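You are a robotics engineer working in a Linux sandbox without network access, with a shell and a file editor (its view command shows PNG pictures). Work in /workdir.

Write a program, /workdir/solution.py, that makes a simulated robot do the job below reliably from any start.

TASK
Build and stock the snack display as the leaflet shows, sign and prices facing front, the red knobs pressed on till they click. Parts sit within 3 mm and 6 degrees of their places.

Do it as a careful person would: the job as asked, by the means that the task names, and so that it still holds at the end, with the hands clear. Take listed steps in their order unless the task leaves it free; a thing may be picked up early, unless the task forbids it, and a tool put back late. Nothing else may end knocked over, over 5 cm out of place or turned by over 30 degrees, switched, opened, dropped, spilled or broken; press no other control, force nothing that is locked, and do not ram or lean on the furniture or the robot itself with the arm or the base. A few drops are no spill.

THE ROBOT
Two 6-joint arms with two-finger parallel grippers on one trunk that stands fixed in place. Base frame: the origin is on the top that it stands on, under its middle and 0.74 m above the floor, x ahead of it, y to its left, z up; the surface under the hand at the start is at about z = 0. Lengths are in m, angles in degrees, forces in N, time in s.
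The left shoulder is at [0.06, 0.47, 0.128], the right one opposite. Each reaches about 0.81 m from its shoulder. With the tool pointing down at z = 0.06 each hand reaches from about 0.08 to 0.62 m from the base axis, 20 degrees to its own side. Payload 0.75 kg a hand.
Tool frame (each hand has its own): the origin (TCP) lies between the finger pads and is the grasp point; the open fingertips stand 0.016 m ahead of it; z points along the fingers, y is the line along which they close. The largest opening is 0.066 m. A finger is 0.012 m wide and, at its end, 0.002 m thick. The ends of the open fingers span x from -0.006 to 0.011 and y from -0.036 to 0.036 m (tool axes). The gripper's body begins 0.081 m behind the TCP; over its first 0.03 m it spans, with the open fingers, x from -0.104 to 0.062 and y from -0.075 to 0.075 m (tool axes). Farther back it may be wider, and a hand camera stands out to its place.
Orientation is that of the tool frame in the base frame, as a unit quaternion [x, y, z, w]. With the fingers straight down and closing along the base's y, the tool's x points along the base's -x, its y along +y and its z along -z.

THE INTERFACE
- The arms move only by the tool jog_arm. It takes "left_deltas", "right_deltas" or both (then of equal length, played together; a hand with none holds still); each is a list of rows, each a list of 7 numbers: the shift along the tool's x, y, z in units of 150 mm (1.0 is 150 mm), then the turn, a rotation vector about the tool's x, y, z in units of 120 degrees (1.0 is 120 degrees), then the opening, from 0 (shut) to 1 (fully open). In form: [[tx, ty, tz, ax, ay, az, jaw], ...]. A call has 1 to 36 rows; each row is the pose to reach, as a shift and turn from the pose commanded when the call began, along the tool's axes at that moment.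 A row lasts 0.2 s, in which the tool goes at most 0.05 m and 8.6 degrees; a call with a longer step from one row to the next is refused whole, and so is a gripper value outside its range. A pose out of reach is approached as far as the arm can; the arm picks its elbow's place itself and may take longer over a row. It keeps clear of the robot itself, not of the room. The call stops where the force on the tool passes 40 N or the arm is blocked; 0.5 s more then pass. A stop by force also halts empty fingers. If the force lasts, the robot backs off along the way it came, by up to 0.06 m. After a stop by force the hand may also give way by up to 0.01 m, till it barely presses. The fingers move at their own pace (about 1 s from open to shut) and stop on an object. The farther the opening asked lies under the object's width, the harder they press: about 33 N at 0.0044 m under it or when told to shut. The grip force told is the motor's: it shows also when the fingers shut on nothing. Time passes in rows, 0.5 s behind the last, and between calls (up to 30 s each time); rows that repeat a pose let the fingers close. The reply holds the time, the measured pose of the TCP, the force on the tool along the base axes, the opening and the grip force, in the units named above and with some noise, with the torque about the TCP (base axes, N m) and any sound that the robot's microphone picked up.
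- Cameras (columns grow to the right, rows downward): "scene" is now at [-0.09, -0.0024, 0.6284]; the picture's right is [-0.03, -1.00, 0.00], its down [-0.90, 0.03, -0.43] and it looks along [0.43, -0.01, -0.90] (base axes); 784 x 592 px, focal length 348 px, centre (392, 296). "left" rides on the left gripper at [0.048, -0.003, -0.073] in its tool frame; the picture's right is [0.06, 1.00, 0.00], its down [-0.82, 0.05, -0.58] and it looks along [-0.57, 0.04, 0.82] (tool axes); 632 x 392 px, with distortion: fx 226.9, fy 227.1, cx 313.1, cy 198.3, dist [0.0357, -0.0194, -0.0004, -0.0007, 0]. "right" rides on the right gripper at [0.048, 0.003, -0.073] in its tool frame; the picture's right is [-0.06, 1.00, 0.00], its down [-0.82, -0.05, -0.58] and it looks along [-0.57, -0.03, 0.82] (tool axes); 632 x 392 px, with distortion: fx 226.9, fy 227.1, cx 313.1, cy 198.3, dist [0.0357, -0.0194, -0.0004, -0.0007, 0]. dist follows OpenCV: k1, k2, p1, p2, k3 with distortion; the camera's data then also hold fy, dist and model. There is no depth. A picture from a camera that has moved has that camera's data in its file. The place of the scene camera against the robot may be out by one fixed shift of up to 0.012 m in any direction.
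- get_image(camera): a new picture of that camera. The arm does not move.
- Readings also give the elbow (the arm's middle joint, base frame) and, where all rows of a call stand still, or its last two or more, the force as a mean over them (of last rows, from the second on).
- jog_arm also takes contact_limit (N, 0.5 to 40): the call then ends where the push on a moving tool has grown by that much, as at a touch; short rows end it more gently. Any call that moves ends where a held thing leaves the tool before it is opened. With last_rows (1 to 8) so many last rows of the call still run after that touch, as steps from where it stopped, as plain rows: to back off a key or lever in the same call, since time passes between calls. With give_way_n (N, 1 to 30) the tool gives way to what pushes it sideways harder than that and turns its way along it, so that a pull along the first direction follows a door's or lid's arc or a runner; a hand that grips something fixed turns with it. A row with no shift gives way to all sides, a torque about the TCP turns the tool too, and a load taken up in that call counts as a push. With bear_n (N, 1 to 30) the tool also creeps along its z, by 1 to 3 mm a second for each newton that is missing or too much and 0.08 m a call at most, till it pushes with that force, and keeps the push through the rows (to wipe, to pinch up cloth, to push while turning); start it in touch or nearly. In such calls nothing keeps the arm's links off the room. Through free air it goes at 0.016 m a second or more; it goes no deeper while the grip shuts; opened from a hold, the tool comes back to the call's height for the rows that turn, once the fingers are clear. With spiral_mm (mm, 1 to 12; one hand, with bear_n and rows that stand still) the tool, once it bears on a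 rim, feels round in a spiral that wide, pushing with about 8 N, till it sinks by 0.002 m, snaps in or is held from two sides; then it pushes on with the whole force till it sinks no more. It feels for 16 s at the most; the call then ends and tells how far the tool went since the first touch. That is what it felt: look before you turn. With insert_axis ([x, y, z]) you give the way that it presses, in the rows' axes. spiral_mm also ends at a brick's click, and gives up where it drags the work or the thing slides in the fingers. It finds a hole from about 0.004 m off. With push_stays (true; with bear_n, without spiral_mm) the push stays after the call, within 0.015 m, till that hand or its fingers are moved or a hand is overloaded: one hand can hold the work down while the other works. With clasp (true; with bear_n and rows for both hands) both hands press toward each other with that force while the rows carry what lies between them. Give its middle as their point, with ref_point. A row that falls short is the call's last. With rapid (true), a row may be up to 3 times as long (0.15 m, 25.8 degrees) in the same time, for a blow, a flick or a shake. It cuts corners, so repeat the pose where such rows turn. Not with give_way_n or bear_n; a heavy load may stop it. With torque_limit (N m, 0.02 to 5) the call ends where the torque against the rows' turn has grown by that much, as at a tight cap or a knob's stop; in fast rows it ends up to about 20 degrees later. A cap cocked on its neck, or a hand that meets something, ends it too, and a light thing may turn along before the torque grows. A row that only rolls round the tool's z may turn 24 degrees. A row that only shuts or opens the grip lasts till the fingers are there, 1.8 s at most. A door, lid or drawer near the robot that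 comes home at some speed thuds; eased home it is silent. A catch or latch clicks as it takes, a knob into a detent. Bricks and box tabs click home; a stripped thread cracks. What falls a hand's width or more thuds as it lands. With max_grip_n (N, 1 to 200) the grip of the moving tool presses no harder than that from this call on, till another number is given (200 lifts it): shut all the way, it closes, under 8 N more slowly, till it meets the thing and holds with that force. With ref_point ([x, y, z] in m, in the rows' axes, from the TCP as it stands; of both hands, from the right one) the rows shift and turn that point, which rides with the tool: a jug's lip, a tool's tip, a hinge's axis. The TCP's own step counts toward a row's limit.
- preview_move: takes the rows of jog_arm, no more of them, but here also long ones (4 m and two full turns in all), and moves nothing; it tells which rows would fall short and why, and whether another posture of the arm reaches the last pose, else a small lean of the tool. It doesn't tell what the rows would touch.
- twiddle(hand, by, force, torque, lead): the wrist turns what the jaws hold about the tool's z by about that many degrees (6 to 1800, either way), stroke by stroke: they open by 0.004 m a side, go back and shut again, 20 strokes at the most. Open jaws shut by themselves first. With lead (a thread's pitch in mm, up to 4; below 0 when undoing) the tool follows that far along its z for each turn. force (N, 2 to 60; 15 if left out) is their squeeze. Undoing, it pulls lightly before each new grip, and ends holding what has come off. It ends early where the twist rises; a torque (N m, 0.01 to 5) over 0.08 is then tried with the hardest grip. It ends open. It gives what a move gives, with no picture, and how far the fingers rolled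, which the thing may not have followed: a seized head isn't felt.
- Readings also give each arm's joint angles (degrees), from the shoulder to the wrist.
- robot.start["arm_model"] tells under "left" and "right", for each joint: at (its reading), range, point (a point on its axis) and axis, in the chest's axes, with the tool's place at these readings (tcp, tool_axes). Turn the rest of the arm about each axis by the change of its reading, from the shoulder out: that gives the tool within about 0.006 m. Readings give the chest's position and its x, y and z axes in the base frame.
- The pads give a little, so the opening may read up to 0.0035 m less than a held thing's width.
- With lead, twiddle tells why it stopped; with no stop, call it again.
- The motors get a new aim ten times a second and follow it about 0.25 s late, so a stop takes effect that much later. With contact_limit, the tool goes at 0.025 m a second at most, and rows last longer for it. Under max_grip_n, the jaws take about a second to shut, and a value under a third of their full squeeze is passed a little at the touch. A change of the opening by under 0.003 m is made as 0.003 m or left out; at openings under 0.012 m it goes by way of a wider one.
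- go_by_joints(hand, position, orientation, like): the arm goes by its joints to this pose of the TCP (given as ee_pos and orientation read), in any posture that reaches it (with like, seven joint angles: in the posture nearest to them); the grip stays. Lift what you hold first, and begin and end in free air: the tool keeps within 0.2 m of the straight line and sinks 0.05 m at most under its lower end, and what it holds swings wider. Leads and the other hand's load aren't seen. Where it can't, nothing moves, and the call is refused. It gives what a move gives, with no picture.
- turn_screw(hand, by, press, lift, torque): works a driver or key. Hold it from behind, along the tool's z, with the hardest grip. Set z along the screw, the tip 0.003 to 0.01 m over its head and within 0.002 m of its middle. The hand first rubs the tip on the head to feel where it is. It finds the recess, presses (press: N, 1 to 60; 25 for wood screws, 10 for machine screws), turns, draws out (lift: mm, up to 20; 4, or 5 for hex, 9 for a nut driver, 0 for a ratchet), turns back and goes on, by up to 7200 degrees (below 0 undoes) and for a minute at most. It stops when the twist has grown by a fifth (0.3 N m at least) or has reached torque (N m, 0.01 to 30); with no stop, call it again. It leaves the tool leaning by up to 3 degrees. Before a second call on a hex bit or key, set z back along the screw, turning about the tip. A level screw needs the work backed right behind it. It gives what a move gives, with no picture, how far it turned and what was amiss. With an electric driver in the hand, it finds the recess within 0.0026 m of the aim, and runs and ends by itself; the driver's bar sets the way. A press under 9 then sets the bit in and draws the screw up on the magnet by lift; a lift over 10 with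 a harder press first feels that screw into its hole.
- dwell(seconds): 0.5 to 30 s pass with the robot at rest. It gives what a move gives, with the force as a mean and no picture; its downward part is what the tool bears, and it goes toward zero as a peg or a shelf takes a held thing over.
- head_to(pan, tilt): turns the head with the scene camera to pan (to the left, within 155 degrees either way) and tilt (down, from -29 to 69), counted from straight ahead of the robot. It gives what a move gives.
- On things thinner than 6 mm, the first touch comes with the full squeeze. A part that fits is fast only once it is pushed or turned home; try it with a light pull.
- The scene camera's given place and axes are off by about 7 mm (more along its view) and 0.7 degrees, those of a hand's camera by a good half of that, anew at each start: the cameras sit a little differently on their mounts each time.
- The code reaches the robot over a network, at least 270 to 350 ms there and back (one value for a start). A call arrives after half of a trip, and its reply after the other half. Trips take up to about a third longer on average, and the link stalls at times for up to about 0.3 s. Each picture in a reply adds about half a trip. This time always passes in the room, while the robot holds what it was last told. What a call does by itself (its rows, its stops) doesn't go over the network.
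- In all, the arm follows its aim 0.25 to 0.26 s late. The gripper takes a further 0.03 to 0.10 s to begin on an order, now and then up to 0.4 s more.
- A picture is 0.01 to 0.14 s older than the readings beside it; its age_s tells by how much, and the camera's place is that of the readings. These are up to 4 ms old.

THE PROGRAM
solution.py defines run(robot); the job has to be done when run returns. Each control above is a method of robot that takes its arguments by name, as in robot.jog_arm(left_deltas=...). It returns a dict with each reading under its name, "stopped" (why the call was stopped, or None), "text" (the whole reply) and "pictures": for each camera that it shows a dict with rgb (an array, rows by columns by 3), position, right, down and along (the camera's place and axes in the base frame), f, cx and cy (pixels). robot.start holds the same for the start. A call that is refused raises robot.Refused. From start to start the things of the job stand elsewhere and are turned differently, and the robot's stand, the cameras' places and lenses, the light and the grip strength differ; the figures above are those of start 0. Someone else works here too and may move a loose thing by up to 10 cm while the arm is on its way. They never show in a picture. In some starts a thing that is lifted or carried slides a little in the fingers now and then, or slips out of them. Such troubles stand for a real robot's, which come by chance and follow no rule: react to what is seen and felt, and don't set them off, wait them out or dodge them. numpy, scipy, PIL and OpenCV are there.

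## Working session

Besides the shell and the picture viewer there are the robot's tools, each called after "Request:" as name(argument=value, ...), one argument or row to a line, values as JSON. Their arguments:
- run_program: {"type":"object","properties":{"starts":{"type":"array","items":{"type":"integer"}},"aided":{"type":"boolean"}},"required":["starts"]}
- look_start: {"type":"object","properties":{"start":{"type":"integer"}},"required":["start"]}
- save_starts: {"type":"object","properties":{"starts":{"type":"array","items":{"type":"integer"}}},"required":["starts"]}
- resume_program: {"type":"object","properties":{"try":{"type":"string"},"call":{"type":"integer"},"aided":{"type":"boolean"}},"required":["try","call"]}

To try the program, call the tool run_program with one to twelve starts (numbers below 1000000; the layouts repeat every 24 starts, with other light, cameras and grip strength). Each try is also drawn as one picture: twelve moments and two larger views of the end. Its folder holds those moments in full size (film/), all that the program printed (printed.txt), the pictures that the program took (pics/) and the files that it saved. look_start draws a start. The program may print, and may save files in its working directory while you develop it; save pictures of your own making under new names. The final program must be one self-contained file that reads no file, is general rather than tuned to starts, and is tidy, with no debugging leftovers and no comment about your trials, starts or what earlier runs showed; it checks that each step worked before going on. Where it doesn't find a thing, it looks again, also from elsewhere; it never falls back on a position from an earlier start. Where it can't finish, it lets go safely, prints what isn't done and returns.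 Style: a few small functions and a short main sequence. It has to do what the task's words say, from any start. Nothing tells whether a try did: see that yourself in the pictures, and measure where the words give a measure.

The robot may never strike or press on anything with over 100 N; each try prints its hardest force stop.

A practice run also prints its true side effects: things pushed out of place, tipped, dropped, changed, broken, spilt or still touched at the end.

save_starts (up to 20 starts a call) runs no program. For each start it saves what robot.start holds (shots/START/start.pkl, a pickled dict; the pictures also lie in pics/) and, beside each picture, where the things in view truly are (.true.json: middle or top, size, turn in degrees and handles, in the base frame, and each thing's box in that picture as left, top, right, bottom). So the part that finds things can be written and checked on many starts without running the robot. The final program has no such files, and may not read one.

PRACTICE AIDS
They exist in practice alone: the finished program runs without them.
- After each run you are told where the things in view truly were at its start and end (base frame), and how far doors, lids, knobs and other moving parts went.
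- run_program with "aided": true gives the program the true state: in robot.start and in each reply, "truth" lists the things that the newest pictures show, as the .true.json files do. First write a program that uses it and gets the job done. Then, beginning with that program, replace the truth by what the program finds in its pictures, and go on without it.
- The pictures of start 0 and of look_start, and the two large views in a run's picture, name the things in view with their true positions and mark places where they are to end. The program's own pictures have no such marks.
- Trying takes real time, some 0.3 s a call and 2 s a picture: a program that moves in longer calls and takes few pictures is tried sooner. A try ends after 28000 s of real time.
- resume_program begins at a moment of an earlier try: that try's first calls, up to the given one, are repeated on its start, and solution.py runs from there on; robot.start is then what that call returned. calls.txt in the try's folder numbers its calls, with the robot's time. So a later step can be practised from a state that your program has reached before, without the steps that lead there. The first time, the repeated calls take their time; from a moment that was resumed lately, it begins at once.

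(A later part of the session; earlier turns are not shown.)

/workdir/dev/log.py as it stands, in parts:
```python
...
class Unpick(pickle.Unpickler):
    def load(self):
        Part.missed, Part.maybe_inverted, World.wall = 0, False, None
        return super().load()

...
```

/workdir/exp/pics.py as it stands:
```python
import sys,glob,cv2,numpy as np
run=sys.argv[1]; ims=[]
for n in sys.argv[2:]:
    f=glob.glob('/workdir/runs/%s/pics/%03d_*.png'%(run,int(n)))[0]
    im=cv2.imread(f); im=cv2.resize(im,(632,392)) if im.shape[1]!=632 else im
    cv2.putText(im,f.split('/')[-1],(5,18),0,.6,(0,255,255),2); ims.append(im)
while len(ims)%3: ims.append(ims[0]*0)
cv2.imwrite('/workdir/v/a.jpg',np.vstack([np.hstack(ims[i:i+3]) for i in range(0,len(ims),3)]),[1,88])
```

View /workdir/runs/033_start99/film.png

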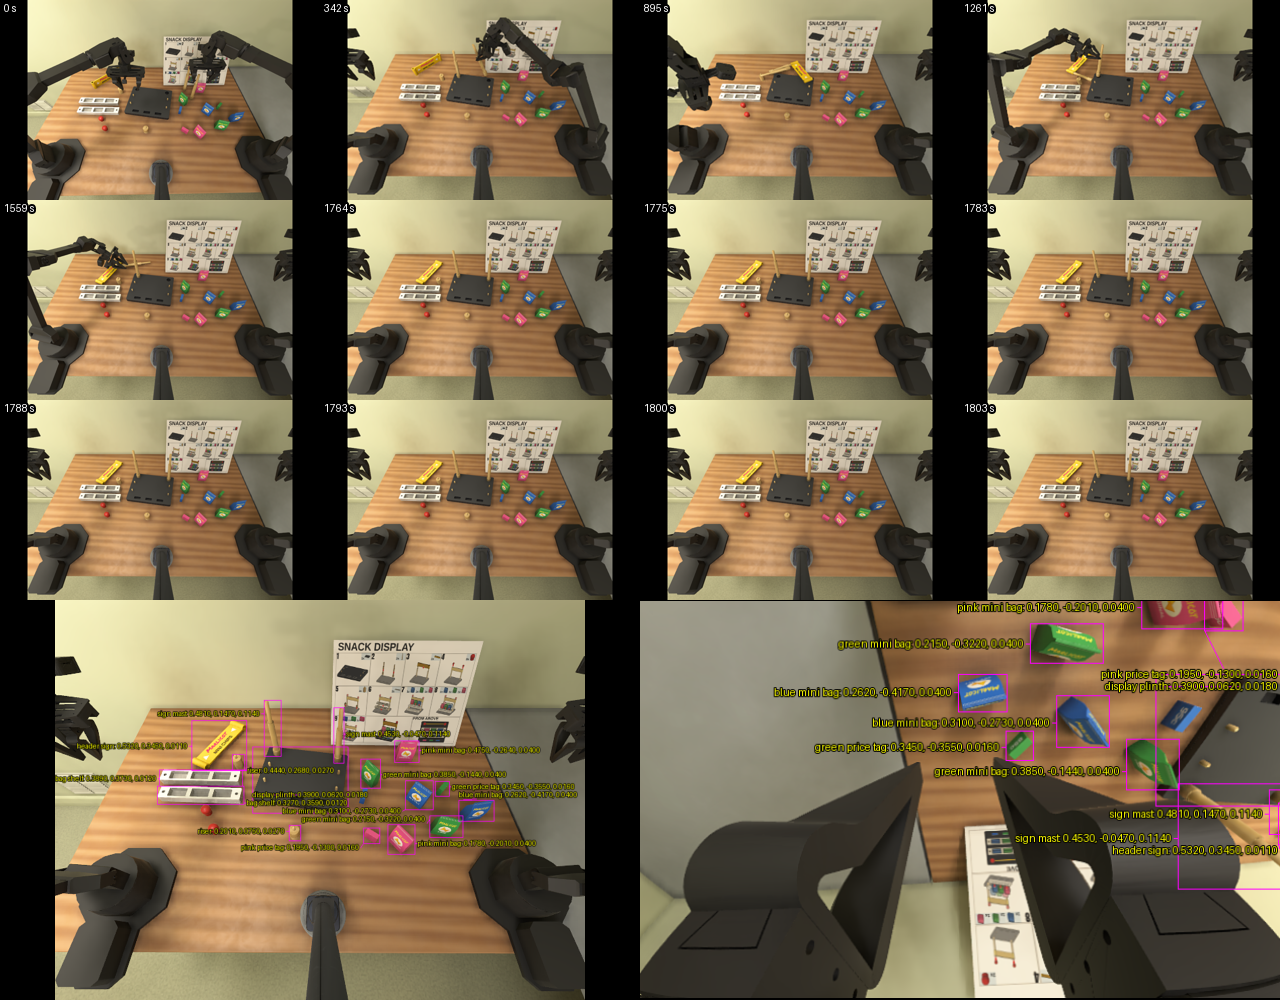

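```bash
cd /workdir && python exp/pics.py 033_start99 221 224 233 239 251 259 263 269 281 292 301 307 309 311 314
```

```text
(no output)
```

View /workdir/v/a.jpg

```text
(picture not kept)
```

```bash
cd /workdir && python exp/pics.py 033_start99 196 209 212 214 221 224 226 322 324; python - <<'P'
import json,glob
for n in (209,212,214,221,224,226,233):
    f=glob.glob('/workdir/runs/033_start99/pics/%03d_*.json'%n)[0]; d=json.load(open(f)); print(n,{k:d[k] for k in ('position','along')})
P
sed -n 185,215p runs/033_start99/calls.txt | tr '\n' '|'
```

```text
209 {'position': [0.4096, 0.0984, 0.3586], 'along': [0.4281, -0.1291, -0.8944]}
212 {'position': [0.4137, 0.0985, 0.3375], 'along': [0.387, -0.1351, -0.9121]}
214 {'position': [0.4156, 0.0952, 0.3328], 'along': [0.3881, -0.1092, -0.9151]}
221 {'position': [0.4694, 0.085, 0.3323], 'along': [-0.0278, -0.0401, -0.9989]}
224 {'position': [0.4163, 0.0948, 0.3336], 'along': [0.3993, -0.1078, -0.9105]}
226 {'position': [0.4177, 0.0962, 0.333], 'along': [0.3915, -0.1081, -0.9138]}
233 {'position': [0.472, 0.0903, 0.3258], 'along': [-0.0336, -0.0558, -0.9979]}
185 410.1 s jog_arm|186 411.6 s jog_arm|187 413.3 s jog_arm|188 414.7 s jog_arm|189 415.1 s get_image|190 420.4 s jog_arm|191 422.2 s jog_arm|192 422.6 s get_image|193 425.6 s jog_arm|194 426.0 s get_image|195 428.5 s jog_arm|196 430.0 s jog_arm|197 431.6 s jog_arm|198 433.1 s jog_arm|199 434.6 s jog_arm|200 434.9 s get_image|201 437.9 s jog_arm|202 441.4 s jog_arm|203 443.1 s jog_arm|204 443.5 s get_image|205 446.5 s jog_arm|206 446.9 s get_image|207 450.1 s jog_arm|208 451.3 s jog_arm|209 452.7 s jog_arm|210 453.9 s jog_arm|211 455.2 s jog_arm|212 455.6 s get_image|213 460.8 s jog_arm|214 462.4 s jog_arm|215 462.8 s get_image|
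```

View /workdir/v/a.jpg

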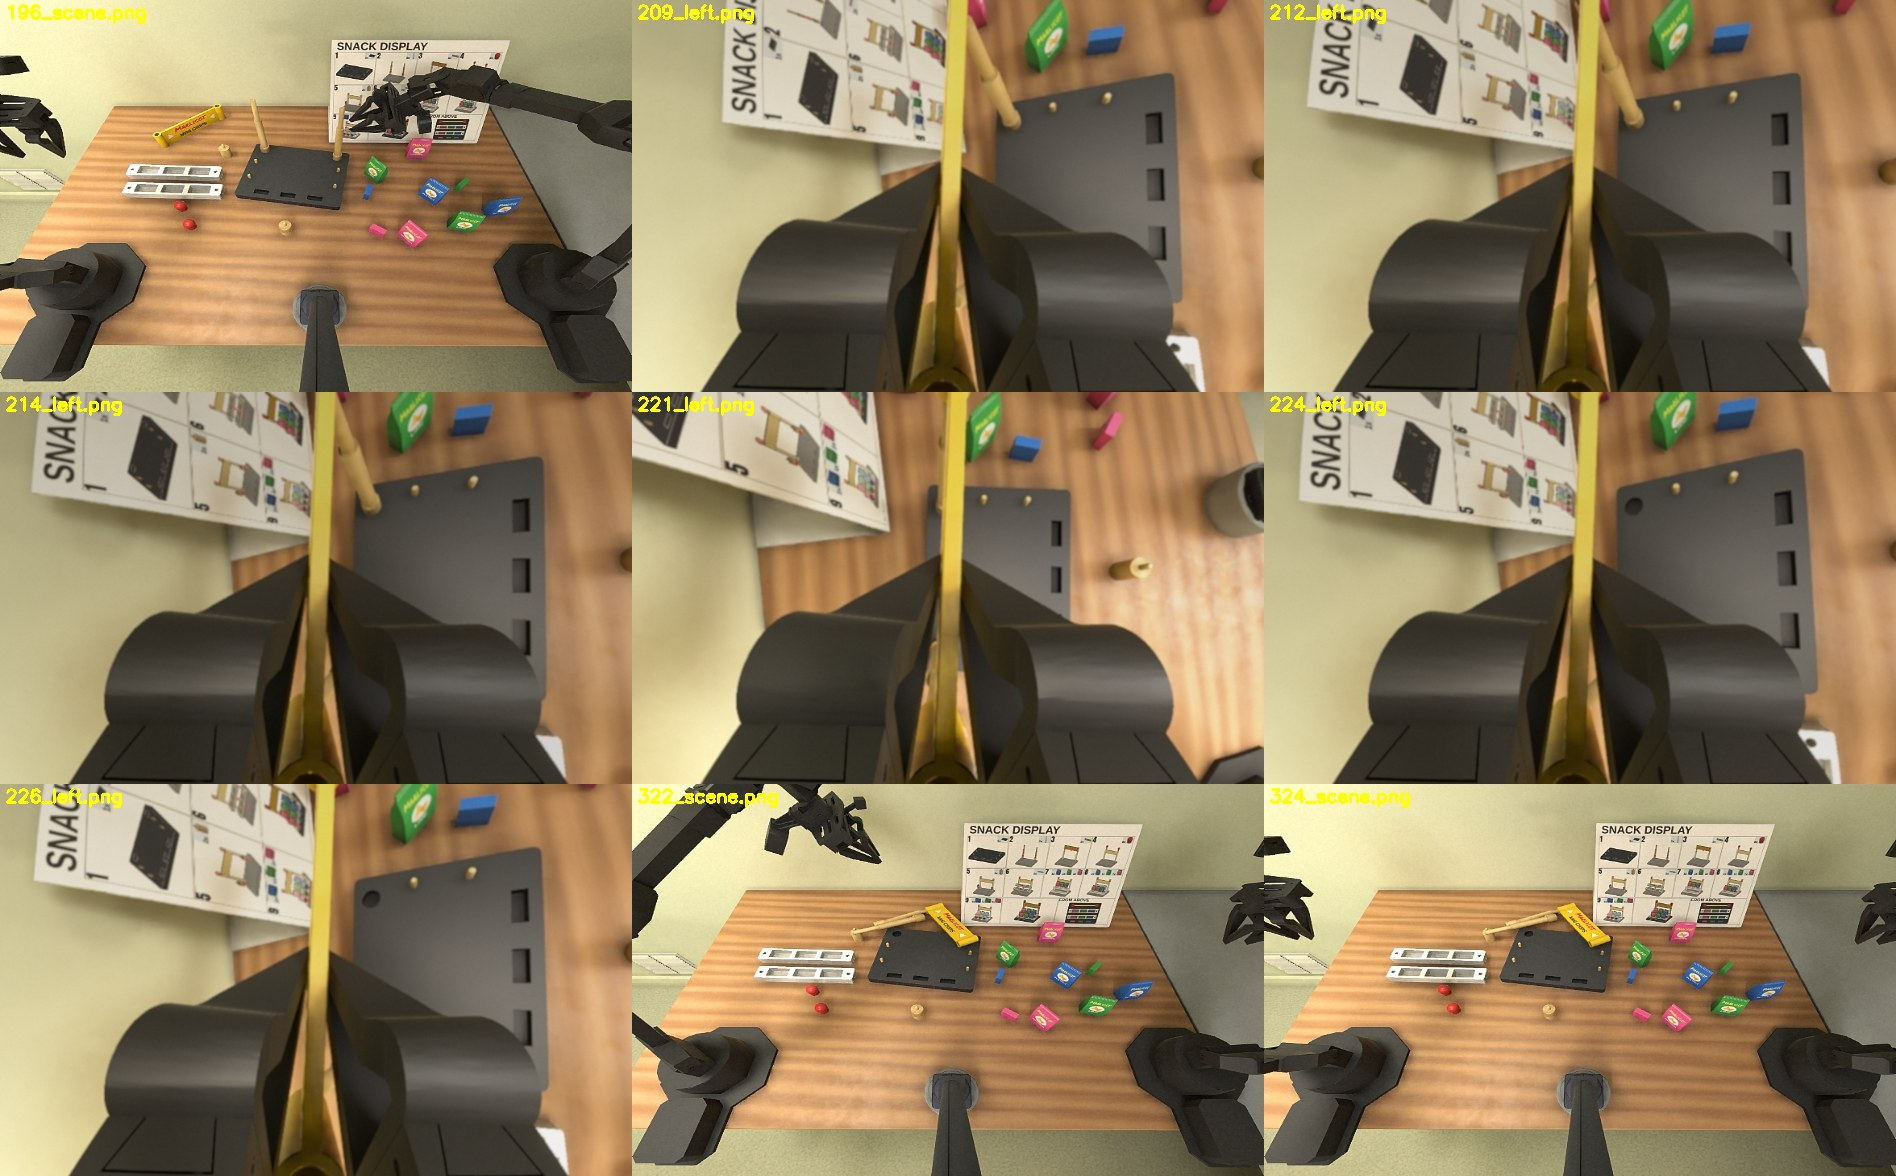

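```bash
cd /workdir && sed -n 17,262p src/e_world.py
```

```text
RESTING = {kind: [np.eye(4)] + [spin(axis, angle * DEG) for axis, angle in others] for kind, others in {
    'plinth': (), 'mast': [(X, 91)], 'header': [(X, 90)], 'knob': [(X, 82)], 'riser': [(X, 90)],
    'shelf': [(X, 90)], 'bag': [(X, 90), (Y, 90)], 'tag': [(X, 90), (Y, 90)]}.items()}


# Half the thickness, a printed and a bare patch (x and z, mm) of the front, and the mix of colours that the ink raises.
PRINTS = {'tag': (7, (np.r_[-11:12:2], (18, 20, 22, 24)), (np.r_[-11:12:2], (7, 9, 11))),
          'header': (3, (np.r_[-44:45:4], (37, 40, 43, 46)), (np.r_[-80:-61:3, 62:81:3], (41, 44, 47)))}
INKS = {'yellow': (1, -1, 0), 'pink': (-1, 1, 0), 'green': (0, -1, 1), 'blue': (1, 0, -1)}
LOOK_ALIKES = {'pink': ('pink', 'red'), 'red': ('pink', 'red'), 'yellow': ('yellow', 'tan', 'pink'), 'tan': ('yellow', 'tan')}
SLIP = np.diag(np.square([4 * MM, 0.5 * MM, 4 * MM, 1.5 * DEG, 6 * DEG, 1.5 * DEG]))
PALM = slice(len(PALM_BALLS))
FINGERS, LINKS = slice(PALM.stop, PALM.stop + 2 * len(FINGER_BALLS)), slice(-11, -2)
COARSE = [0, 5, 9, 11, 13, 14, -6, -8, -10]


def finger_frames(width):
    return [shift(y=width / 2), np.diag([1.0, -1, 1, 1]) @ shift(y=width / 2)]


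def arm_balls(side, q, width):
    """Middles and radii of balls that hold an arm; the palm's come first, then the fingers', then the links'."""
    frames = links(side, q)
    hand = np.vstack([PALM_BALLS[:, :3]] + [carry(T, FINGER_BALLS[:, :3]) for T in finger_frames(width)])
    forearm, upper = np.outer(np.linspace(0, 0.26, 7), [0, 0, 1]), np.outer([0.29, 0.22, 0.15, 0.08], [0, 0, 1])
    return (np.concatenate([carry(frames[-1], hand), carry(frames[2], forearm), carry(frames[1], upper)], -2),
            np.r_[PALM_BALLS[:, 3], FINGER_BALLS[:, 3], FINGER_BALLS[:, 3], np.full(11, 0.04)])


def lay(shape, T):
    """Shifts a turned shape so that it rests on the table, its middle over the origin."""
    middle = carry(T, shape.middle[None])[0]
    return shift(-middle[X], -middle[Y], -carry(T, shape.corners)[:, Z].min()) @ T


class Camera(Frame):
    def __init__(self, belief, parent, data, cov):
        self.nominal = (inv(parent.pose()) if parent else np.eye(4)) @ pose_of_picture(data)
        super().__init__(belief, parent, self.nominal, cov)
        self.view, self.gains = View(data, self), []


class World:
    def __init__(self, joints, pictures):
        self.belief = belief = Filter()
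        self.tools = {side: Tool(belief, side, joints[side]) for side in SIDES}
        self.widths = dict.fromkeys(SIDES, OPENING)
        self.cameras = {side: Camera(belief, tool, pictures[side], doubt(3, 4, 0.4, 0.4)) for side, tool in self.tools.items()}
        self.cameras['scene'] = Camera(belief, None, pictures['scene'], doubt(8, 10, 0.7, 0.7))
        self.parts = [Part(belief, *entry) for entry in KIT]
        self.plinth, self.leaflet, self.wall, self.rearranged = self.parts[0], None, None, False

    def known(self, but=()):
        return [part for part in self.parts if part.known and part not in but]

    def loose(self):
        return [part for part in self.known() if not part.parent]

    def floor(self):
        """The height that hands have to travel at, as parts not yet found may stand anywhere."""
        return max([0.075] + [part.shape.corners[:, Z].max() for part in self.parts if not part.known])

    def picture(self, name, data):
        camera = self.cameras[name]
        picture = Picture(data, camera)
        if camera.parent:
            camera.parent.move_to(inverse(name, pose_of_picture(data) @ inv(camera.nominal)))
        else:
            camera.local, camera.nominal = pose_of_picture(data) @ inv(camera.nominal) @ camera.local, pose_of_picture(data)
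            self.cover_robot(picture)
        return picture

    def align_camera(self, picture):
        """Finds how a hand's camera sits on its mount, from the outline of the fingers."""
        tool = picture.camera.parent
        M, rows, cov = self.belief.relation(tool, picture.camera)
        fit = Fit(picture, fingers(self.widths[tool.side]), 'dark', M, cov + doubt(1.5, 1.5, 0.2, 0.2))
        if fit.count and fit.edges > 0.7:
            damping = np.linalg.inv(np.eye(6) + fit.information @ doubt(0.5, 0.5, 0.5, 0.5))
            self.belief.update(rows, damping @ fit.information, damping @ fit.pull)

    def cover_robot(self, picture):
        """Marks the pixels of the scene picture that the robot may fill."""
        M = inv(picture.camera.pose())
        for side, tool in self.tools.items():
            middles, radii = arm_balls(side, tool.q, self.widths[side])
            for seen, radius in zip(carry(M, middles), radii):
                if seen[Z] > 0.1:
                    cv2.circle(picture.covered, picture.project(seen).astype(int), int(picture.focal * (radius + 0.012) / seen[Z]), 1, -1)
        for x, y, _, dx, dy, dz, radius in np.delete(BODY_BLOCKS, 1, 0):
            corners = faces_of(prism(rect(2 * dx, 2 * dy, x, y, radius) / MM, 0, 2 * dz / MM))[0].reshape(-1, 3)
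            cv2.fillConvexPoly(picture.covered, cv2.convexHull(picture.project(carry(M, corners)).astype(np.int32)), 1)

    def screens(self, picture, part, reach=0.4):
        """The convex solids that may stand between the camera and a part."""
        C, found = picture.camera.pose(), []
        for other in self.known([part]):
            N = inv(other.pose()) @ C
            if norm(other.middle() - part.middle()) < reach:
                axes = np.vstack([np.eye(3), -np.eye(3)])
                found += [(np.c_[axes, axes @ b[:3] + np.tile(b[3:6], 2)], N, -0.4 * MM) for b in other.shape.blocks]
        tool = picture.camera.parent
        if tool:
            found += [(planes, picture.camera.local, 0.7 * MM) for planes in fingers(self.widths[tool.side], True).planes]
        return found

    def outline(self, view, part):
        return Outline(view, part.shape, inv(view.camera.pose()) @ part.pose(), self.screens(view, part))

    def sight(self, side, T, parts, points):
        """How much of the parts a hand's camera would see around each of the points, with the hand at T."""
        tool = self.tools[side]
        here, tool.q = tool.q, tool.reading_for(T)
        seen = np.vstack([carry(part.pose(), self.outline(self.cameras[side].view, part).points) for part in parts])
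        tool.q = here
        return np.exp(-norm(seen - points[:, None]) / (35 * MM)).sum(1)

    def fit(self, picture, part):
        M, _, cov = self.belief.relation(part, picture.camera)
        return Fit(picture, part.shape, part.colour, M, cov, self.screens(picture, part))

    def thorough_fit(self, picture, part):
        """Allows that the part has slid, in the fingers or on the table, or that the hand is off, where that fits much better."""
        fit, tool = self.fit(picture, part), picture.camera.parent
        if part.parent is tool:
            excuses = [(part, SLIP, tool.pose()), (part, 4 * SLIP, tool.pose())]
        else:
            excuses = [(tool, doubt(2, 2, 0.5, 0.5), tool.pose())]
            if not part.parent and part is not self.plinth and fit.shown > 0.5:
                excuses.append((part, doubt(5, 0, 0, 10), shift(*part.middle())))
        for frame, cov, axes in excuses:
            if fit.merit < 0.74:
                before = self.belief.cov.copy()
                frame.loosen(cov, axes)
                if (wider := self.fit(picture, part)).merit > fit.merit + 0.07:
                    fit = wider
                else:
                    self.belief.cov = before
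        return fit

    def accept(self, picture, part, fit):
        self.belief.update(self.belief.relation(part, picture.camera)[1], fit.information, fit.pull)
        if part.kind in PRINTS and not part.parent and picture.camera.parent:
            self.read(picture, part)

    def ink(self, picture, part, T):
        """How much more ink the face in view has where the print would be than where it would not, with the part at T."""
        M, (y, *patches), inks = inv(picture.camera.pose()) @ T, PRINTS[part.kind], []
        for xs, zs in patches:
            seen = carry(M, np.stack(np.meshgrid(xs, np.sign(inv(M)[Y, 3]) * y, zs), -1).reshape(-1, 3) * MM)
            shown = picture.shows(picture.project(seen))
            for planes, N, margin in self.screens(picture, part):
                shown &= ~behind(planes, N[:3, 3], carry(N, seen), margin + 2 * MM)
            if shown.mean() < 0.6:
                return np.nan
            inks.append(np.log(lookup(picture.rgb, picture.project(seen[shown])[None])[0].mean(0) + 8) @ INKS[part.colour])
        return inks[0] - inks[1]

    def read(self, picture, part):
        """Counts a vote on which face is the printed one; a part that has had a fall may also be upside down."""
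        eye, inverted = (inv(part.pose()) @ picture.camera.pose())[:3, 3], shift(*2 * part.shape.middle) @ spin(Y, np.pi)
        squareness, ink = abs(unit(eye - part.shape.middle)[Y]), self.ink(picture, part, part.pose())
        if squareness < 0.25 or np.isnan(ink):
            return
        if part.maybe_inverted and (other := self.ink(picture, part, part.pose() @ inverted)) > max(ink, 0.13):
            part.turn(inverted)
            ink = other
        part.maybe_inverted &= ink < 0.13
        part.print_votes -= np.sign(eye[Y]) * np.clip(ink / 0.09 - 1, -1, 1) * min(0.16 * squareness / (eye @ eye), 1.5)
        if part.print_votes < 0:
            part.print_votes *= -1
            part.turn(spin(Z, np.pi))

    def track(self, picture, subjects=()):
        """Fits the known parts in view; tells for each whether it is there, or leaves it out where the picture cannot tell."""
        views, verdicts = [], {}
        for part in self.known():
            outline = self.outline(picture, part)
            if len(outline) > 15 and (part in subjects or len(outline) > min(0.3 * outline.whole, 80)):
                views.append((len(outline) * (2 if part in subjects else 1), part))
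        parts = [part for _, part in sorted(views, key=lambda view: -view[0])]
        parts = [part for k, part in enumerate(parts) if k < 8 or part in subjects or not picture.camera.parent]
        for part in parts + [part for part in parts if part in subjects]:
            if not verdicts.get(part) and (verdict := self.confirm(picture, part, part in subjects and picture.camera.parent)) is not None:
                verdicts[part] = verdict
        return verdicts

    def confirm(self, picture, part, thorough=False):
        """Takes in the fit of a part if it is there, and tells how clear that is; None where the picture cannot tell."""
        fit = (self.thorough_fit if thorough else self.fit)(picture, part)
        if fit.count and fit.edges > (0.42 if fit.paint > 0.25 or part.kind == 'plinth' else 0.58) and fit.surprise < 40:
            self.accept(picture, part, fit)
            part.missed *= fit.count < 45
            return fit.edges * min(1, 0.5 + fit.shown)
        if fit.count > 25 and fit.shown > 0.2:
            part.missed += fit.edges + fit.paint / 2 < 0.5
            return False
        return None


def on_table(picture, pixels):
    C = picture.camera.pose()
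    rays = np.c_[(pixels - picture.centre) / picture.focal, np.ones(len(pixels))] @ C[:3, :3].T
    return C[:3, 3] - rays * C[Z, 3] / rays[:, 2:]


def find_leaflet(world, picture):
    """Fits a white sheet that leans back on its long edge, and returns the pixels of the ends of that edge with the lean."""
    def pixels(sheets, points):
        x, y, turn, lean, width = sheets.T
        T = inv(picture.camera.pose()) @ shift(x, y) @ spin(Z, turn - 90 * DEG) @ spin(X, -lean)
        return picture.project(carry(T, width[:, None, None] * np.c_[points[:, 0], 0 * points[:, 0], points[:, 1] + 0.355]))

    def whiteness(sheets, *rings):
        at = pixels(sheets, np.vstack(rings))
        return np.where(picture.shows(at), lookup(white, at), 0.4).mean(1)

    def ring(grown):
        corners = rect(1 + 2 * grown, 0.71 + 2 * grown)
        return np.linspace(corners, np.roll(corners, 1, 0), 14).reshape(-1, 2)

    white = picture.tint('white').copy()
    for part in world.known():
        erase(white, picture, part.hulls(), 0.4 * (part is not world.plinth))
    usual, leeway = np.array([0.5, 0, 0, 30 * DEG, 0.41]), np.array([0.08, 0.3, 5 * DEG, 4 * DEG, 0.015])
    mean, spread = np.zeros(5), np.eye(5)
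    for band in np.geomspace(0.12, 0.012, 10):
        cloud = RANDOM.multivariate_normal(mean, spread, 1500, method='cholesky')
        sheets = usual + cloud * leeway
        marks = whiteness(sheets, ring(-band), ring(-band / 2), ring(-0.15)) - whiteness(sheets, ring(band / 2), ring(band))
        best = cloud[np.argsort(0.004 * (cloud ** 2).sum(1) - marks)[:50]]
        mean, spread = best.mean(0), 1.5 * np.cov(best.T) + 0.1 * spread
    if marks.max() < 0.25:
        return None
    sheet = usual + mean * leeway
    return pixels(sheet[None], np.array([[-0.5, -0.355], [0.5, -0.355]]))[0], sheet[3]


def leaflet_block(world):
    """The pose and block that hold the leaning leaflet."""
    foot, lean = world.leaflet
    left, right = on_table(world.cameras['scene'].view, foot)
    T = shift(*(left + right) / 2) @ spin(Z, np.arctan2(*(right - left)[1::-1])) @ spin(X, 3 * DEG - lean)
    return T, block(norm(right - left) / MM + 16, 150, -5, 320, y=72)
```

```bash
cd /workdir && sed -n 1,345p src/f_plan.py
```

```text
# ---------------------------------------------------------------- planning: grips, places to regrip, and ways between them

LIFT, PICK_PLAY, PUT_PLAY, REGRIP, FAR_FETCHED = 35 * MM, 7 * MM, 2.5 * MM, 2.5, 50
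ALIKE = {kind: spin(Z, np.arange(0, 360, 360 if kind in PRINTS else 180 if shape.turns else 7.5) * DEG) for kind, shape in SHAPES.items()}


class Grip:
    """A pose of the tool on a part, with the fingers' opening there, and how far back they are clear of the part."""

    def __init__(self, kind, pose, width, cost):
        self.pose, self.width, self.cost = pose, width, cost
        points = carry(inv(pose), SHAPES[kind].points)
        between = abs(points[:, X] - 2 * MM) < 10 * MM - 0.3 * points[:, Z].clip(-0.06, 0)
        self.back = np.clip(26 * MM - points[between, Z].min(), 25 * MM, 60 * MM)
        self.sound = np.all(Room([(inv(pose), b) for b in SHAPES[kind].blocks]).gaps(PALM_BALLS[:, :3]) > PALM_BALLS[:, 3] + 4 * MM)


def hold(width, spots, ahead, headings, leans, cost=0.0, best=0, blind=99):
    """Grips that pinch the spots (x, z) with the fingers' point ahead of the TCP.

    With a lean above 0 the camera is on top, and from the lean called blind on it cannot see the part's foot.
    """
    return [(shift(x * MM, 0, z * MM) @ spin(Z, heading * DEG) @ spin(Y, np.pi + lean * DEG) @ shift(-2 * MM, 0, -ahead * MM),
             width * MM, cost + ((lean - best) / 50) ** 2 + 3 * (lean >= blind))
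            for x, z in spots for heading in headings for lean in leans]


def both(x, z):
    return [(-x, z), (x, z)]


LEANS, SLIGHT = range(-60, 61, 10), range(-30, 31, 10)
HOLDS = {
    'mast': hold(18, [(0, 75), (0, 100), (0, 130)], 0, [0], range(40, 91, 10), best=60)
            + hold(18, [(0, 130)], 0, [0], range(-70, -39, 10), 2, best=-50) + hold(12, [(0, 195)], 0, [0], LEANS, 8),
    'header': hold(6, [(0, 40)], 0, [0, 180], LEANS) + hold(6, both(35, 40), 0, [0, 180], LEANS, 0.3)
    + hold(6, both(65, 40), 0, [0, 180], LEANS, 1),
    'knob': hold(27, [(0, 18.5)], 3, [0], range(-30, 61, 10), best=-10, blind=10)
    + hold(27, [(0, 18.5)], 3, [0], (-60, -50, -40), 3, best=-10),
    'riser': hold(28, [(0, 30)], 3, [0], LEANS),
    'shelf': hold(40, [(0, 16)], 5, [0], LEANS) + hold(40, both(33, 16), 5, [0], LEANS, 0.3) + hold(40, both(66, 16), 5, [0], LEANS, 3)
             + hold(13, both(33, 20), 8, [90], SLIGHT, 1) + hold(27.5, both(106.25, 20), 8, [90], SLIGHT, 4),
    'bag': hold(52, [(0, 45), (0, 56)], 5, [90], LEANS, blind=20) + hold(52, [(0, 68)], 8, [90], LEANS, 0.5, blind=20)
           + hold(26, [(0, 33)], 5, [0], LEANS, 0.7, blind=10) + hold(3.3, [(0, 76.5)], 11, [0], range(-50, 51, 10), 6, blind=10),
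    'tag': hold(36, [(0, 25)], 8, [90, 270], LEANS, blind=20) + hold(36, [(0, 27)], 11, [90, 270], range(-15, 11, 5), 0.5)
           + hold(14, [(0, 25)], 8, [0, 180], LEANS, 0.3),
}
# Shallow grips, for parts that lie on their sides.
HOLDS['mast'] += hold(18, [(0, 100), (0, 130)], 10, [0], (-70, -60, 50, 60, 70, 80, 90), 4, best=60)
HOLDS['knob'] += hold(27, [(0, 18.5)], 8, [0], (-60, -40, -20, 20, 40, 50), 4)
HOLDS['tag'] += hold(36, [(0, 22)], 13, [90, 270], (-60, -50, 40, 50), 3)
# Grips from all round, that can only lay a fallen part down anew.
AROUND = range(-165, 181, 15)
RESCUES = {'mast': hold(18, [(0, 75), (0, 100)], 10, [0], AROUND), 'header': [], 'knob': hold(27, [(0, 18.5)], 8, [0], AROUND),
           'riser': hold(28, [(0, 22)], 8, [0], AROUND), 'shelf': hold(27.5, both(106.25, 20), 8, [90], (-50, -40, 40, 50)),
           'bag': hold(52, [(0, 25), (0, 45)], 9, [90], AROUND) + hold(26, [(0, 25)], 5, [0], AROUND),
           'tag': hold(36, [(0, 16)], 12, [90, 270], AROUND) + hold(14, [(0, 16)], 8, [0, 180], AROUND)}


def opening_for(width, play):
    return min(width + 2 * play, OPENING)


class Room:
    """The blocks that a moving arm has to keep clear of."""

    def __init__(self, placed):
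        blocks = np.array([b for _, b in placed])
        self.frames = inv(np.array([T for T, _ in placed]) @ shift(*blocks[:, :3].T)).astype(np.float32)
        self.halves, self.radii = blocks[:, None, 3:6].astype(np.float32), blocks[:, 6:].astype(np.float32)

    @classmethod
    def of(cls, world, but=(), give=0.0):
        """The room without some parts, and with the bags smaller by what they give."""
        placed = [(np.eye(4), b) for b in BODY_BLOCKS]
        placed += [(part.pose(), b - np.r_[0, 0, 0, give, give, 0, 0] * (part.kind == 'bag'))
                   for part in world.known(but) for b in part.shape.blocks]
        return cls(placed + [make(world) for make, seen in ((leaflet_block, world.leaflet), (wall_block, world.wall)) if seen is not None])

    def distances(self, points, chosen):
        beyond = abs(carry(self.frames[chosen], points.astype(np.float32))) - self.halves[chosen]
        x, y, z = beyond[..., X] + self.radii[chosen], beyond[..., Y] + self.radii[chosen], beyond[..., Z]
        flat = np.hypot(x.clip(0), y.clip(0)) + np.minimum(np.maximum(x, y), 0) - self.radii[chosen]
        return np.hypot(flat.clip(0), z.clip(0)) + np.minimum(np.maximum(flat, z), 0)

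    def gaps(self, points):
        """How far each point is from the nearest block, as long as that is under 0.08 m."""
        flat = points.reshape(-1, 3)
        middle = flat.mean(0)
        near = self.distances(middle[None], slice(None))[:, 0] < norm(flat - middle).max() + 0.08
        return self.distances(flat, near).min(0, initial=1).reshape(points.shape[:-1])


def arm_gaps(room, side, q, width, floor=0.0):
    """The least gap of the palm and links, and that of the fingers."""
    middles, radii = arm_balls(side, q, width)
    gaps = [np.minimum(room.gaps(middles[..., k, :]), middles[..., k, Z] - floor) - radii[k] for k in (PALM, FINGERS, LINKS)]
    return np.minimum(gaps[0].min(-1), gaps[2].min(-1)), gaps[1].min(-1)


def widest_play(world, side, part, grip):
    """How far the fingers can open where they stand, and still back out freely."""
    room, q = Room.of(world, [part]), inverse(side, world.tools[side].pose() @ shift(z=-np.linspace(0, grip.back, 4)))
    plays = [play for play in np.arange(3, 9) * MM if arm_gaps(room, side, q, opening_for(grip.width, play))[1].min() > 1.5 * MM]
    return max(plays, default=PUT_PLAY)


def strain(q):
    """Grows towards the ends of the joints' ranges, and has no end beyond them."""
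    near = np.exp(-np.minimum(q - JOINT_LOW, JOINT_HIGH - q).clip(-AT_A_PINCH) / (np.array([3, 5, 10, 10, 8, 10]) * DEG)).sum(-1)
    return np.where(within_limits(q), near, np.inf)


BODY, SHYNESS = Room([(np.eye(4), b) for b in BODY_BLOCKS]), 13 * MM
GRIPS, RESCUE_GRIPS = ({kind: [grip for grip in (Grip(kind, *entry) for entry in entries) if grip.sound] for kind, entries in table.items()}
                       for table in (HOLDS, RESCUES))


class Use:
    """How a hand takes or leaves a part at a place: with which grip, from which side of the part, and at what cost."""

    def __init__(self, side, grip, turn=None, cost=np.inf):
        self.side, self.grip, self.turn, self.cost = side, grip, turn, cost


def readings(world, side, T):
    tool = world.tools[side]
    return inverse(side, T) - tool.offsets(tool.q)


def rate(world, room, part, place, side, grip, rise=LIFT, play=PICK_PLAY):
    """The best way to use a grip at a place: free and easy on the joints, also on the ways back and up, and with a view of the foot."""
    T = place @ ALIKE[part.kind] @ grip.pose
    stations = np.stack([T, T @ shift(z=-grip.back / 2), T @ shift(z=-grip.back), shift(z=rise / 2) @ T, shift(z=rise) @ T], 1)
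    q = readings(world, side, stations)
    costs = strain(q).max(1) + np.where(np.ptp(q, axis=1).max(1) < 60 * DEG, 0, np.inf)
    chosen = np.argsort(costs)[:np.isfinite(costs).sum()][:24]
    if not len(chosen):
        return Use(side, grip)
    palm, tips = (gaps.min(1) for gaps in arm_gaps(room, side, inverse(side, stations[chosen]), opening_for(grip.width, play)))
    own = np.minimum(*arm_gaps(BODY, side, q[chosen, :4:3], opening_for(grip.width, play), -1)).min(1) - SHYNESS
    crowding = np.exp(-abs(palm) / (10 * MM)) + np.exp(-abs(tips) / (2 * MM)) + np.exp(-own.clip(-8 * MM) / (5 * MM))
    eyes, foot = (stations[chosen, ::3] @ world.cameras[side].local)[..., None, :3, 3], place[:3, 3] + [0, 0, rise - 8 * MM]
    hidden = np.mean(room.gaps(foot + (eyes - foot) * np.linspace(0.3, 0.9, 12)[:, None]).min(-1) < 3 * MM, 1)
    costs = np.where((palm > 3 * MM) & (tips > 0), costs[chosen] + 3 * crowding + 3 * hidden, np.inf)
    return Use(side, grip, ALIKE[part.kind][chosen[costs.argmin()]], costs.min())


def guess(world, room, part, places, side, grip):
    """Roughly what rate would find at each of many places; a few balls stand for the arm."""
    q = readings(world, side, places[:, None] @ ALIKE[part.kind][::1 + len(ALIKE[part.kind]) // 8] @ grip.pose)
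    costs = strain(q) + 0.3 * RANDOM.random(q.shape[:-1])
    q, costs = q[np.arange(len(q)), costs.argmin(1)], costs.min(1)
    if (reached := np.isfinite(costs)).any():
        middles, radii = arm_balls(side, q[reached], grip.width)
        gaps = np.minimum(room.gaps(middles[:, COARSE]), middles[:, COARSE, Z]) - radii[COARSE]
        costs[reached] += 3 * np.exp(-gaps.min(1).clip(-25 * MM) / (10 * MM))
    return costs


# The half sizes of what enters (mm), how far the part is tipped about y and x as it does,
# and how far it keeps off the wall (mm; below 0 over a pin).
ROUND = [(1, 0), (0.7, 0.7), (0, 1)]
TIPS = {'mast': (12, 12, 12 * np.array(ROUND), 1.5), 'header': (6, 6, [(0, 17)], -1.4), 'knob': (6, 6, 16 * np.array(ROUND), -1.5),
        'riser': (3, 3, 10 * np.array(ROUND), -0.5), 'shelf': (3, 3, [(0, 9)], -0.5),
        'bag': (26, 13, [(5, 11)], 1.8), 'tag': (18, 7, [(7, 15)], 1.5)}
HEIGHTS = np.array([9, 4.5, 2, -1, -3.5, -6, -9])


def entry(kind, x, y):
    """A way into a seat, as poses over its mouth: the lowest point dips in beside the wall, leans on it, and the part rights itself."""
    half_x, half_y, _, margin = TIPS[kind]
    boxy = kind in ('bag', 'tag')
    tip = np.interp(HEIGHTS, [-9, 4.5, 9], [0, 1.5, 1.7]) * DEG
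    way = (np.sign if boxy else unit)(np.array([x, y]))
    aside = margin * np.interp(HEIGHTS, [-9, -4, 0, 4.5, 9], [0, 0.8, -1, -2.5, -2.5])[:, None] * way
    drop = tip * norm(np.array([half_x * x, half_y * y])) * (1.4 if boxy else 1)
    return shift(*aside.T * MM, (HEIGHTS + drop + (kind == 'knob') * (HEIGHTS > -5) * 2) * MM) @ motion(np.outer(tip, [0, 0, 0, -y, x, 0]))


def best_entries(world, side, part, width, place):
    """Entries that are easy on the joints, turn none of them back, and keep clear; place gives the hand's poses for them."""
    room, rated = Room.of(world, [part]), []
    top = part.shape.outline[part.shape.outline[:, Z] > 20 * MM]
    tips = sorted({(s * x, t * y) for x, y in TIPS[part.kind][2] for s in (-1, 1) for t in (-1, 1)})
    for (x, y), scale in itertools.product(tips, (1, 0.6, 0.2)):
        way = entry(part.kind, x * scale, y * scale)
        poses = place(way)
        q = readings(world, side, poses)
        palm, pads = arm_gaps(room, side, inverse(side, poses), width)
        if within_limits(q).all() and palm.min() > -MM:
            near = min(pads.min(), room.gaps(carry(poses[:3] @ part.local, top)).min() if part.kind != 'header' else 1)
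            steps = np.diff(q[:5], axis=0)
            wavering = Arm.SLACK / DEG @ np.exp(-(steps * np.sign(steps.sum(0))).min(0).clip(0) / (0.2 * DEG))
            rated.append((strain(q).max() + 3 * np.exp(-palm.min() / (10 * MM)) + 3 * np.exp(-near / (2 * MM)) + wavering - 3 * scale, way))
    if not rated:
        raise Trouble(f'the {side} arm cannot tip the {part} into its place')
    rated.sort(key=lambda option: option[0])
    return [way for cost, way in rated[:4] if cost < rated[0][0] + 1.5]


class Move:
    """One hand takes the part, and leaves it at its seat or at a spot on the table."""

    def __init__(self, cost, take, leave, spot=None):
        self.cost, self.side, self.grip, self.pick_turn, self.put_turn, self.spot = cost, take.side, take.grip, take.turn, leave.turn, spot


def cheapest(options):
    return min(options, key=lambda option: option.cost)


def wear(part, side, grip):
    """The cost of a grip for being like those that have failed on the part."""
    return sum(count * np.exp(-norm(step_of(inv(failed.pose) @ grip.pose)) / 0.3)
               for (hand, failed), count in part.tried.items() if hand == side)


def ways_to_take(world, room, part, grips=GRIPS):
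    takes = [rate(world, room, part, part.pose(), side, grip) for side in SIDES for grip in grips[part.kind]]
    for take in takes:
        take.cost += 0.3 * take.grip.cost + wear(part, take.side, take.grip)
    return takes


def plan_move(world, part, goal, rise, later=None):
    """The next move that gets a part to its goal, by way of a free spot on the table if no one grip suits both ends.

    With later, the room as it will be at the part's turn, the move ends at a spot where the part can wait for that.
    """
    room = Room.of(world, [part])
    takes = ways_to_take(world, room, part)
    if np.isinf(cheapest(takes).cost):
        takes = ways_to_take(world, Room.of(world, [part], 7 * MM), part)
    leaves = [rate(world, later or room, part, goal, take.side, take.grip, rise, PUT_PLAY) for take in takes]
    for leave in leaves:
        leave.cost = 2 * leave.cost + 0.7 * leave.grip.cost + wear(part, leave.side, leave.grip)
    if np.isinf(cheapest(leaves).cost):
        raise Trouble(f'no hand can bring the {part} to its place')
    unread = np.inf if later else 30 * (part.maybe_inverted and fallen(part))
    best = cheapest(Move(unread + take.cost + leave.cost, take, leave) for take, leave in zip(takes, leaves))
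    for _ in range(4):
        if best.cost > cheapest(takes).cost + cheapest(leaves).cost + REGRIP + 1.5:
            best = cheapest([best] + regrips(world, (room, later or room), part, takes, leaves))
        if best.cost < FAR_FETCHED:
            break
    if np.isinf(best.cost) and fallen(part):
        best = cheapest([best] + tumbles(world, room, part))
    if np.isinf(best.cost):
        raise Trouble(f'no hand can take the {part} any further')
    return best


def fallen(part):
    return part.pose()[Z, Z] < 0.9


def tumbles(world, room, part):
    """Moves that lay a fallen part down where one of the usual grips can stand it up."""
    takes, moves = ways_to_take(world, room, part, RESCUE_GRIPS), []
    for rest in RESTING[part.kind][1:] * 2:
        steep = [grip for grip in GRIPS[part.kind] if (rest @ ALIKE[part.kind] @ grip.pose)[:, Z, Z].min() < -0.45]
        usual = [Use(side, grip, cost=0.3 * grip.cost + REGRIP) for side in SIDES for grip in steep]
        moves += regrips(world, (room, room), part, takes, usual, lay(part.shape, rest))
    return moves


def regrips(world, rooms, part, takes, leaves, rest=np.eye(4)):
    """Moves to free spots, each with the cost of going on from there; a spot that leads no further is a last resort."""
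    spots, ends = free_spots(world, rooms, part, rest), []
    for room, uses in zip(rooms, (takes, leaves)):
        uses = sorted((use for use in uses if np.isfinite(use.cost)), key=lambda use: use.cost)[:60]
        if not uses:
            return []
        ends.append((uses, np.array([use.cost + guess(world, room, part, spots, use.side, use.grip) for use in uses])))
    detour = FAR_FETCHED + 20 * norm(spots[:, :3, 3] - world.plinth.middle())
    hopes = ends[0][1].min(0) + np.minimum(ends[1][1].min(0), detour) + RANDOM.exponential(0.5, len(spots))
    moves = []
    for k in np.argsort(hopes)[:min(14, np.isfinite(hopes).sum())]:
        best = []
        for room, (uses, costs) in zip(rooms, ends):
            rated = [(uses[i], rate(world, room, part, spots[k], uses[i].side, uses[i].grip))
                     for i in np.argsort(costs[:, k] + RANDOM.random(len(uses)))[:7]]
            best.append(min(((far.cost + here.cost, far, here) for far, here in rated), key=lambda entry: entry[0]))
        moves.append(Move(best[0][0] + REGRIP + min(best[1][0], detour[k]), *best[0][1:], spots[k]))
    return moves


def plan_rest(world, part, takes, rest=np.eye(4), shun=None):
    """A move that leaves a part on the table, well away from the point to shun."""
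    room, moves = Room.of(world, [part]), []
    spots = free_spots(world, [room], part, rest)
    if shun is not None:
        spots = spots[norm(spots[:, :3, 3] - shun) > 0.2]
    for take in takes:
        costs = guess(world, room, part, spots, take.side, take.grip) + RANDOM.random(len(spots))
        for spot in spots[np.argsort(costs)[:25]]:
            leave = rate(world, room, part, spot, take.side, take.grip)
            moves.append(Move(take.cost + leave.cost, take, leave, spot))
    if not any(np.isfinite(move.cost) for move in moves):
        raise Trouble(f'there is no room to put the {part} down')
    return cheapest(moves)


def plan_riddance(world, part, use):
    """A move that empties a hand: the part is left upright if the way it lies in the fingers allows that, else as nearly so as can be."""
    swings = motion(np.outer([0, 12, -12, 35, -35], np.r_[0, 0, 0, use.grip.pose[:3, Y]]) * DEG)
    for k, rest in enumerate([np.eye(4), *swings, *RESTING[part.kind][1:], *inv(np.array(RESTING[part.kind][1:]))]):
        with contextlib.suppress(Trouble):
            return plan_rest(world, part, [use], shift(z=5 * MM * bool(k)) @ lay(part.shape, rest))
    raise Trouble(f'there is no room to put the {part} down')


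def move_away(world, parts, point):
    """The first of the parts that can be moved well away from a point, with that move."""
    for part in parts:
        takes = sorted(ways_to_take(world, Room.of(world, [part]), part), key=lambda take: take.cost)
        with contextlib.suppress(Trouble):
            return part, plan_rest(world, part, takes[:5], shun=point)
    return None


def neighbours(world, point, but):
    """The loose parts near a point, the nearest first."""
    distances = {part: norm(carry(part.pose(), part.shape.outline) - point).min()
                 for part in world.loose() if part not in (world.plinth, *but)}
    return sorted((part for part in distances if distances[part] < 0.18), key=distances.get)


def make_room(world, part):
    """Returns a loose neighbour that makes a part hard to take, with a move that gets it out of the way."""
    def effort(*gone):
        return cheapest(ways_to_take(world, Room.of(world, [part, *gone]), part)).cost

    near = neighbours(world, part.middle(), [part])
    if (now := effort()) > 6 and effort(*near) < now - 2:
        return move_away(world, sorted(near, key=effort), part.middle())
    return None


def free_spots(world, rooms, part, rest, count=400):
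    """Poses of the part resting on the table with free room around it, drawn mostly from where both arms reach."""
    grid = free_table(world, 0.01)
```

```bash
cd /workdir && python - <<'P'
import cv2,numpy as np
ims=[]
for n in (159,192,238,240,249,276,278,286,298,311,313,346):
    im=cv2.imread('runs/033_start96/pics/%03d_scene.png'%n)[150:330,340:540]; im=cv2.resize(im,None,fx=2.4,fy=2.4,interpolation=cv2.INTER_CUBIC)
    cv2.putText(im,str(n),(5,18),0,.6,(0,0,255),2); ims.append(im)
cv2.imwrite('v/a.jpg',np.vstack([np.hstack(ims[i:i+4]) for i in range(0,12,4)]))
P
ls runs/032_start84 | head -20; ls runs/032_start84/w*.pkl | wc -l; cat exp/st.py
```

```text
calls.txt
film
film.png
follows.pkl
log.txt
o0006.jpg
o0008.jpg
o0010.jpg
o0013.jpg
o0016.jpg
o0019.jpg
o0022.jpg
o0025.jpg
o0028.jpg
o0030.jpg
o0031.jpg
o0034.jpg
o0039.jpg
o0042.jpg
o0045.jpg
200
exec(open('/workdir/exp/lib.py').read())
exec(open('/workdir/dev/log.py').read().split('class Counted')[0])
def state(d,n): return Unpick(gzip.open((d if d.startswith('/') else '/workdir/runs/'+d)+'/state%04d.pkl'%n,'rb')).load()
def six(T): x = step_of(T); return np.r_[x[:3] / MM, x[3:] / DEG].round(1)
def why(w,part,place,rise=LIFT,play=PICK_PLAY,n=6):
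    room=Room.of(w,[part]); out=[]
    for side in SIDES:
        for g in GRIPS[part.kind]:
            T=place@ALIKE[part.kind]@g.pose
            S=np.stack([T,T@shift(z=-g.back),shift(z=rise)@T],1); q=readings(w,side,S)
            over=np.nan_to_num(np.maximum(JOINT_LOW-q,q-JOINT_HIGH-AT_A_PINCH),nan=9).max(1)/DEG
            for k in range(len(T)):
                if over[k].max()<25:
                    a,b=arm_gaps(room,side,inverse(side,S[k]),opening_for(g.width,play)); G=g.pose
                    out.append((max(over[k].max(),3-a.min()/MM,-b.min()/MM*2),side,round(g.width/MM),(G[[0,2],3]/MM).round(),round(np.arctan2(G[2,0],-G[2,2])/DEG),'over',over[k].round(),'palm',(a/MM).round(),'tips',(b/MM).round(1)))
    for o in sorted(out,key=lambda o:o[0])[:n]: print(*o[1:])
def shot(d,n):
    d=d if d.startswith('/') else '/workdir/runs/'+d
    w,data,cam,subj=Unpick(gzip.open(d+'/w%04d.pkl'%n,'rb')).load(); k=sorted(glob.glob(d+'/w*.pkl')).index(d+'/w%04d.pkl'%n)
    F=[f for f in sorted(glob.glob(d+"/pics/*.png"),key=lambda f:int(f.split("/")[-1].split("_")[0])) if "/000_" not in f]
    return w,Picture(dict(data,rgb=cv2.imread(F[k])[:,:,::-1].copy()),cam),subj
def gripname(m):
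    G = m.grip.pose; p = (G @ shift(x=2 * MM))[:3, 3] / MM
    return '%s w%d@%d,%d lean%d cost%.1f%s' % (m.side, m.grip.width / MM + .5, round(p[0]), round(p[2]), round(np.arctan2(G[2, 0], -G[2, 2]) / DEG), m.cost, '' if getattr(m,'spot',None) is None else ' to %s up %s' % (m.spot[:3, 3].round(3), m.spot[2,:3].round(1)))
```

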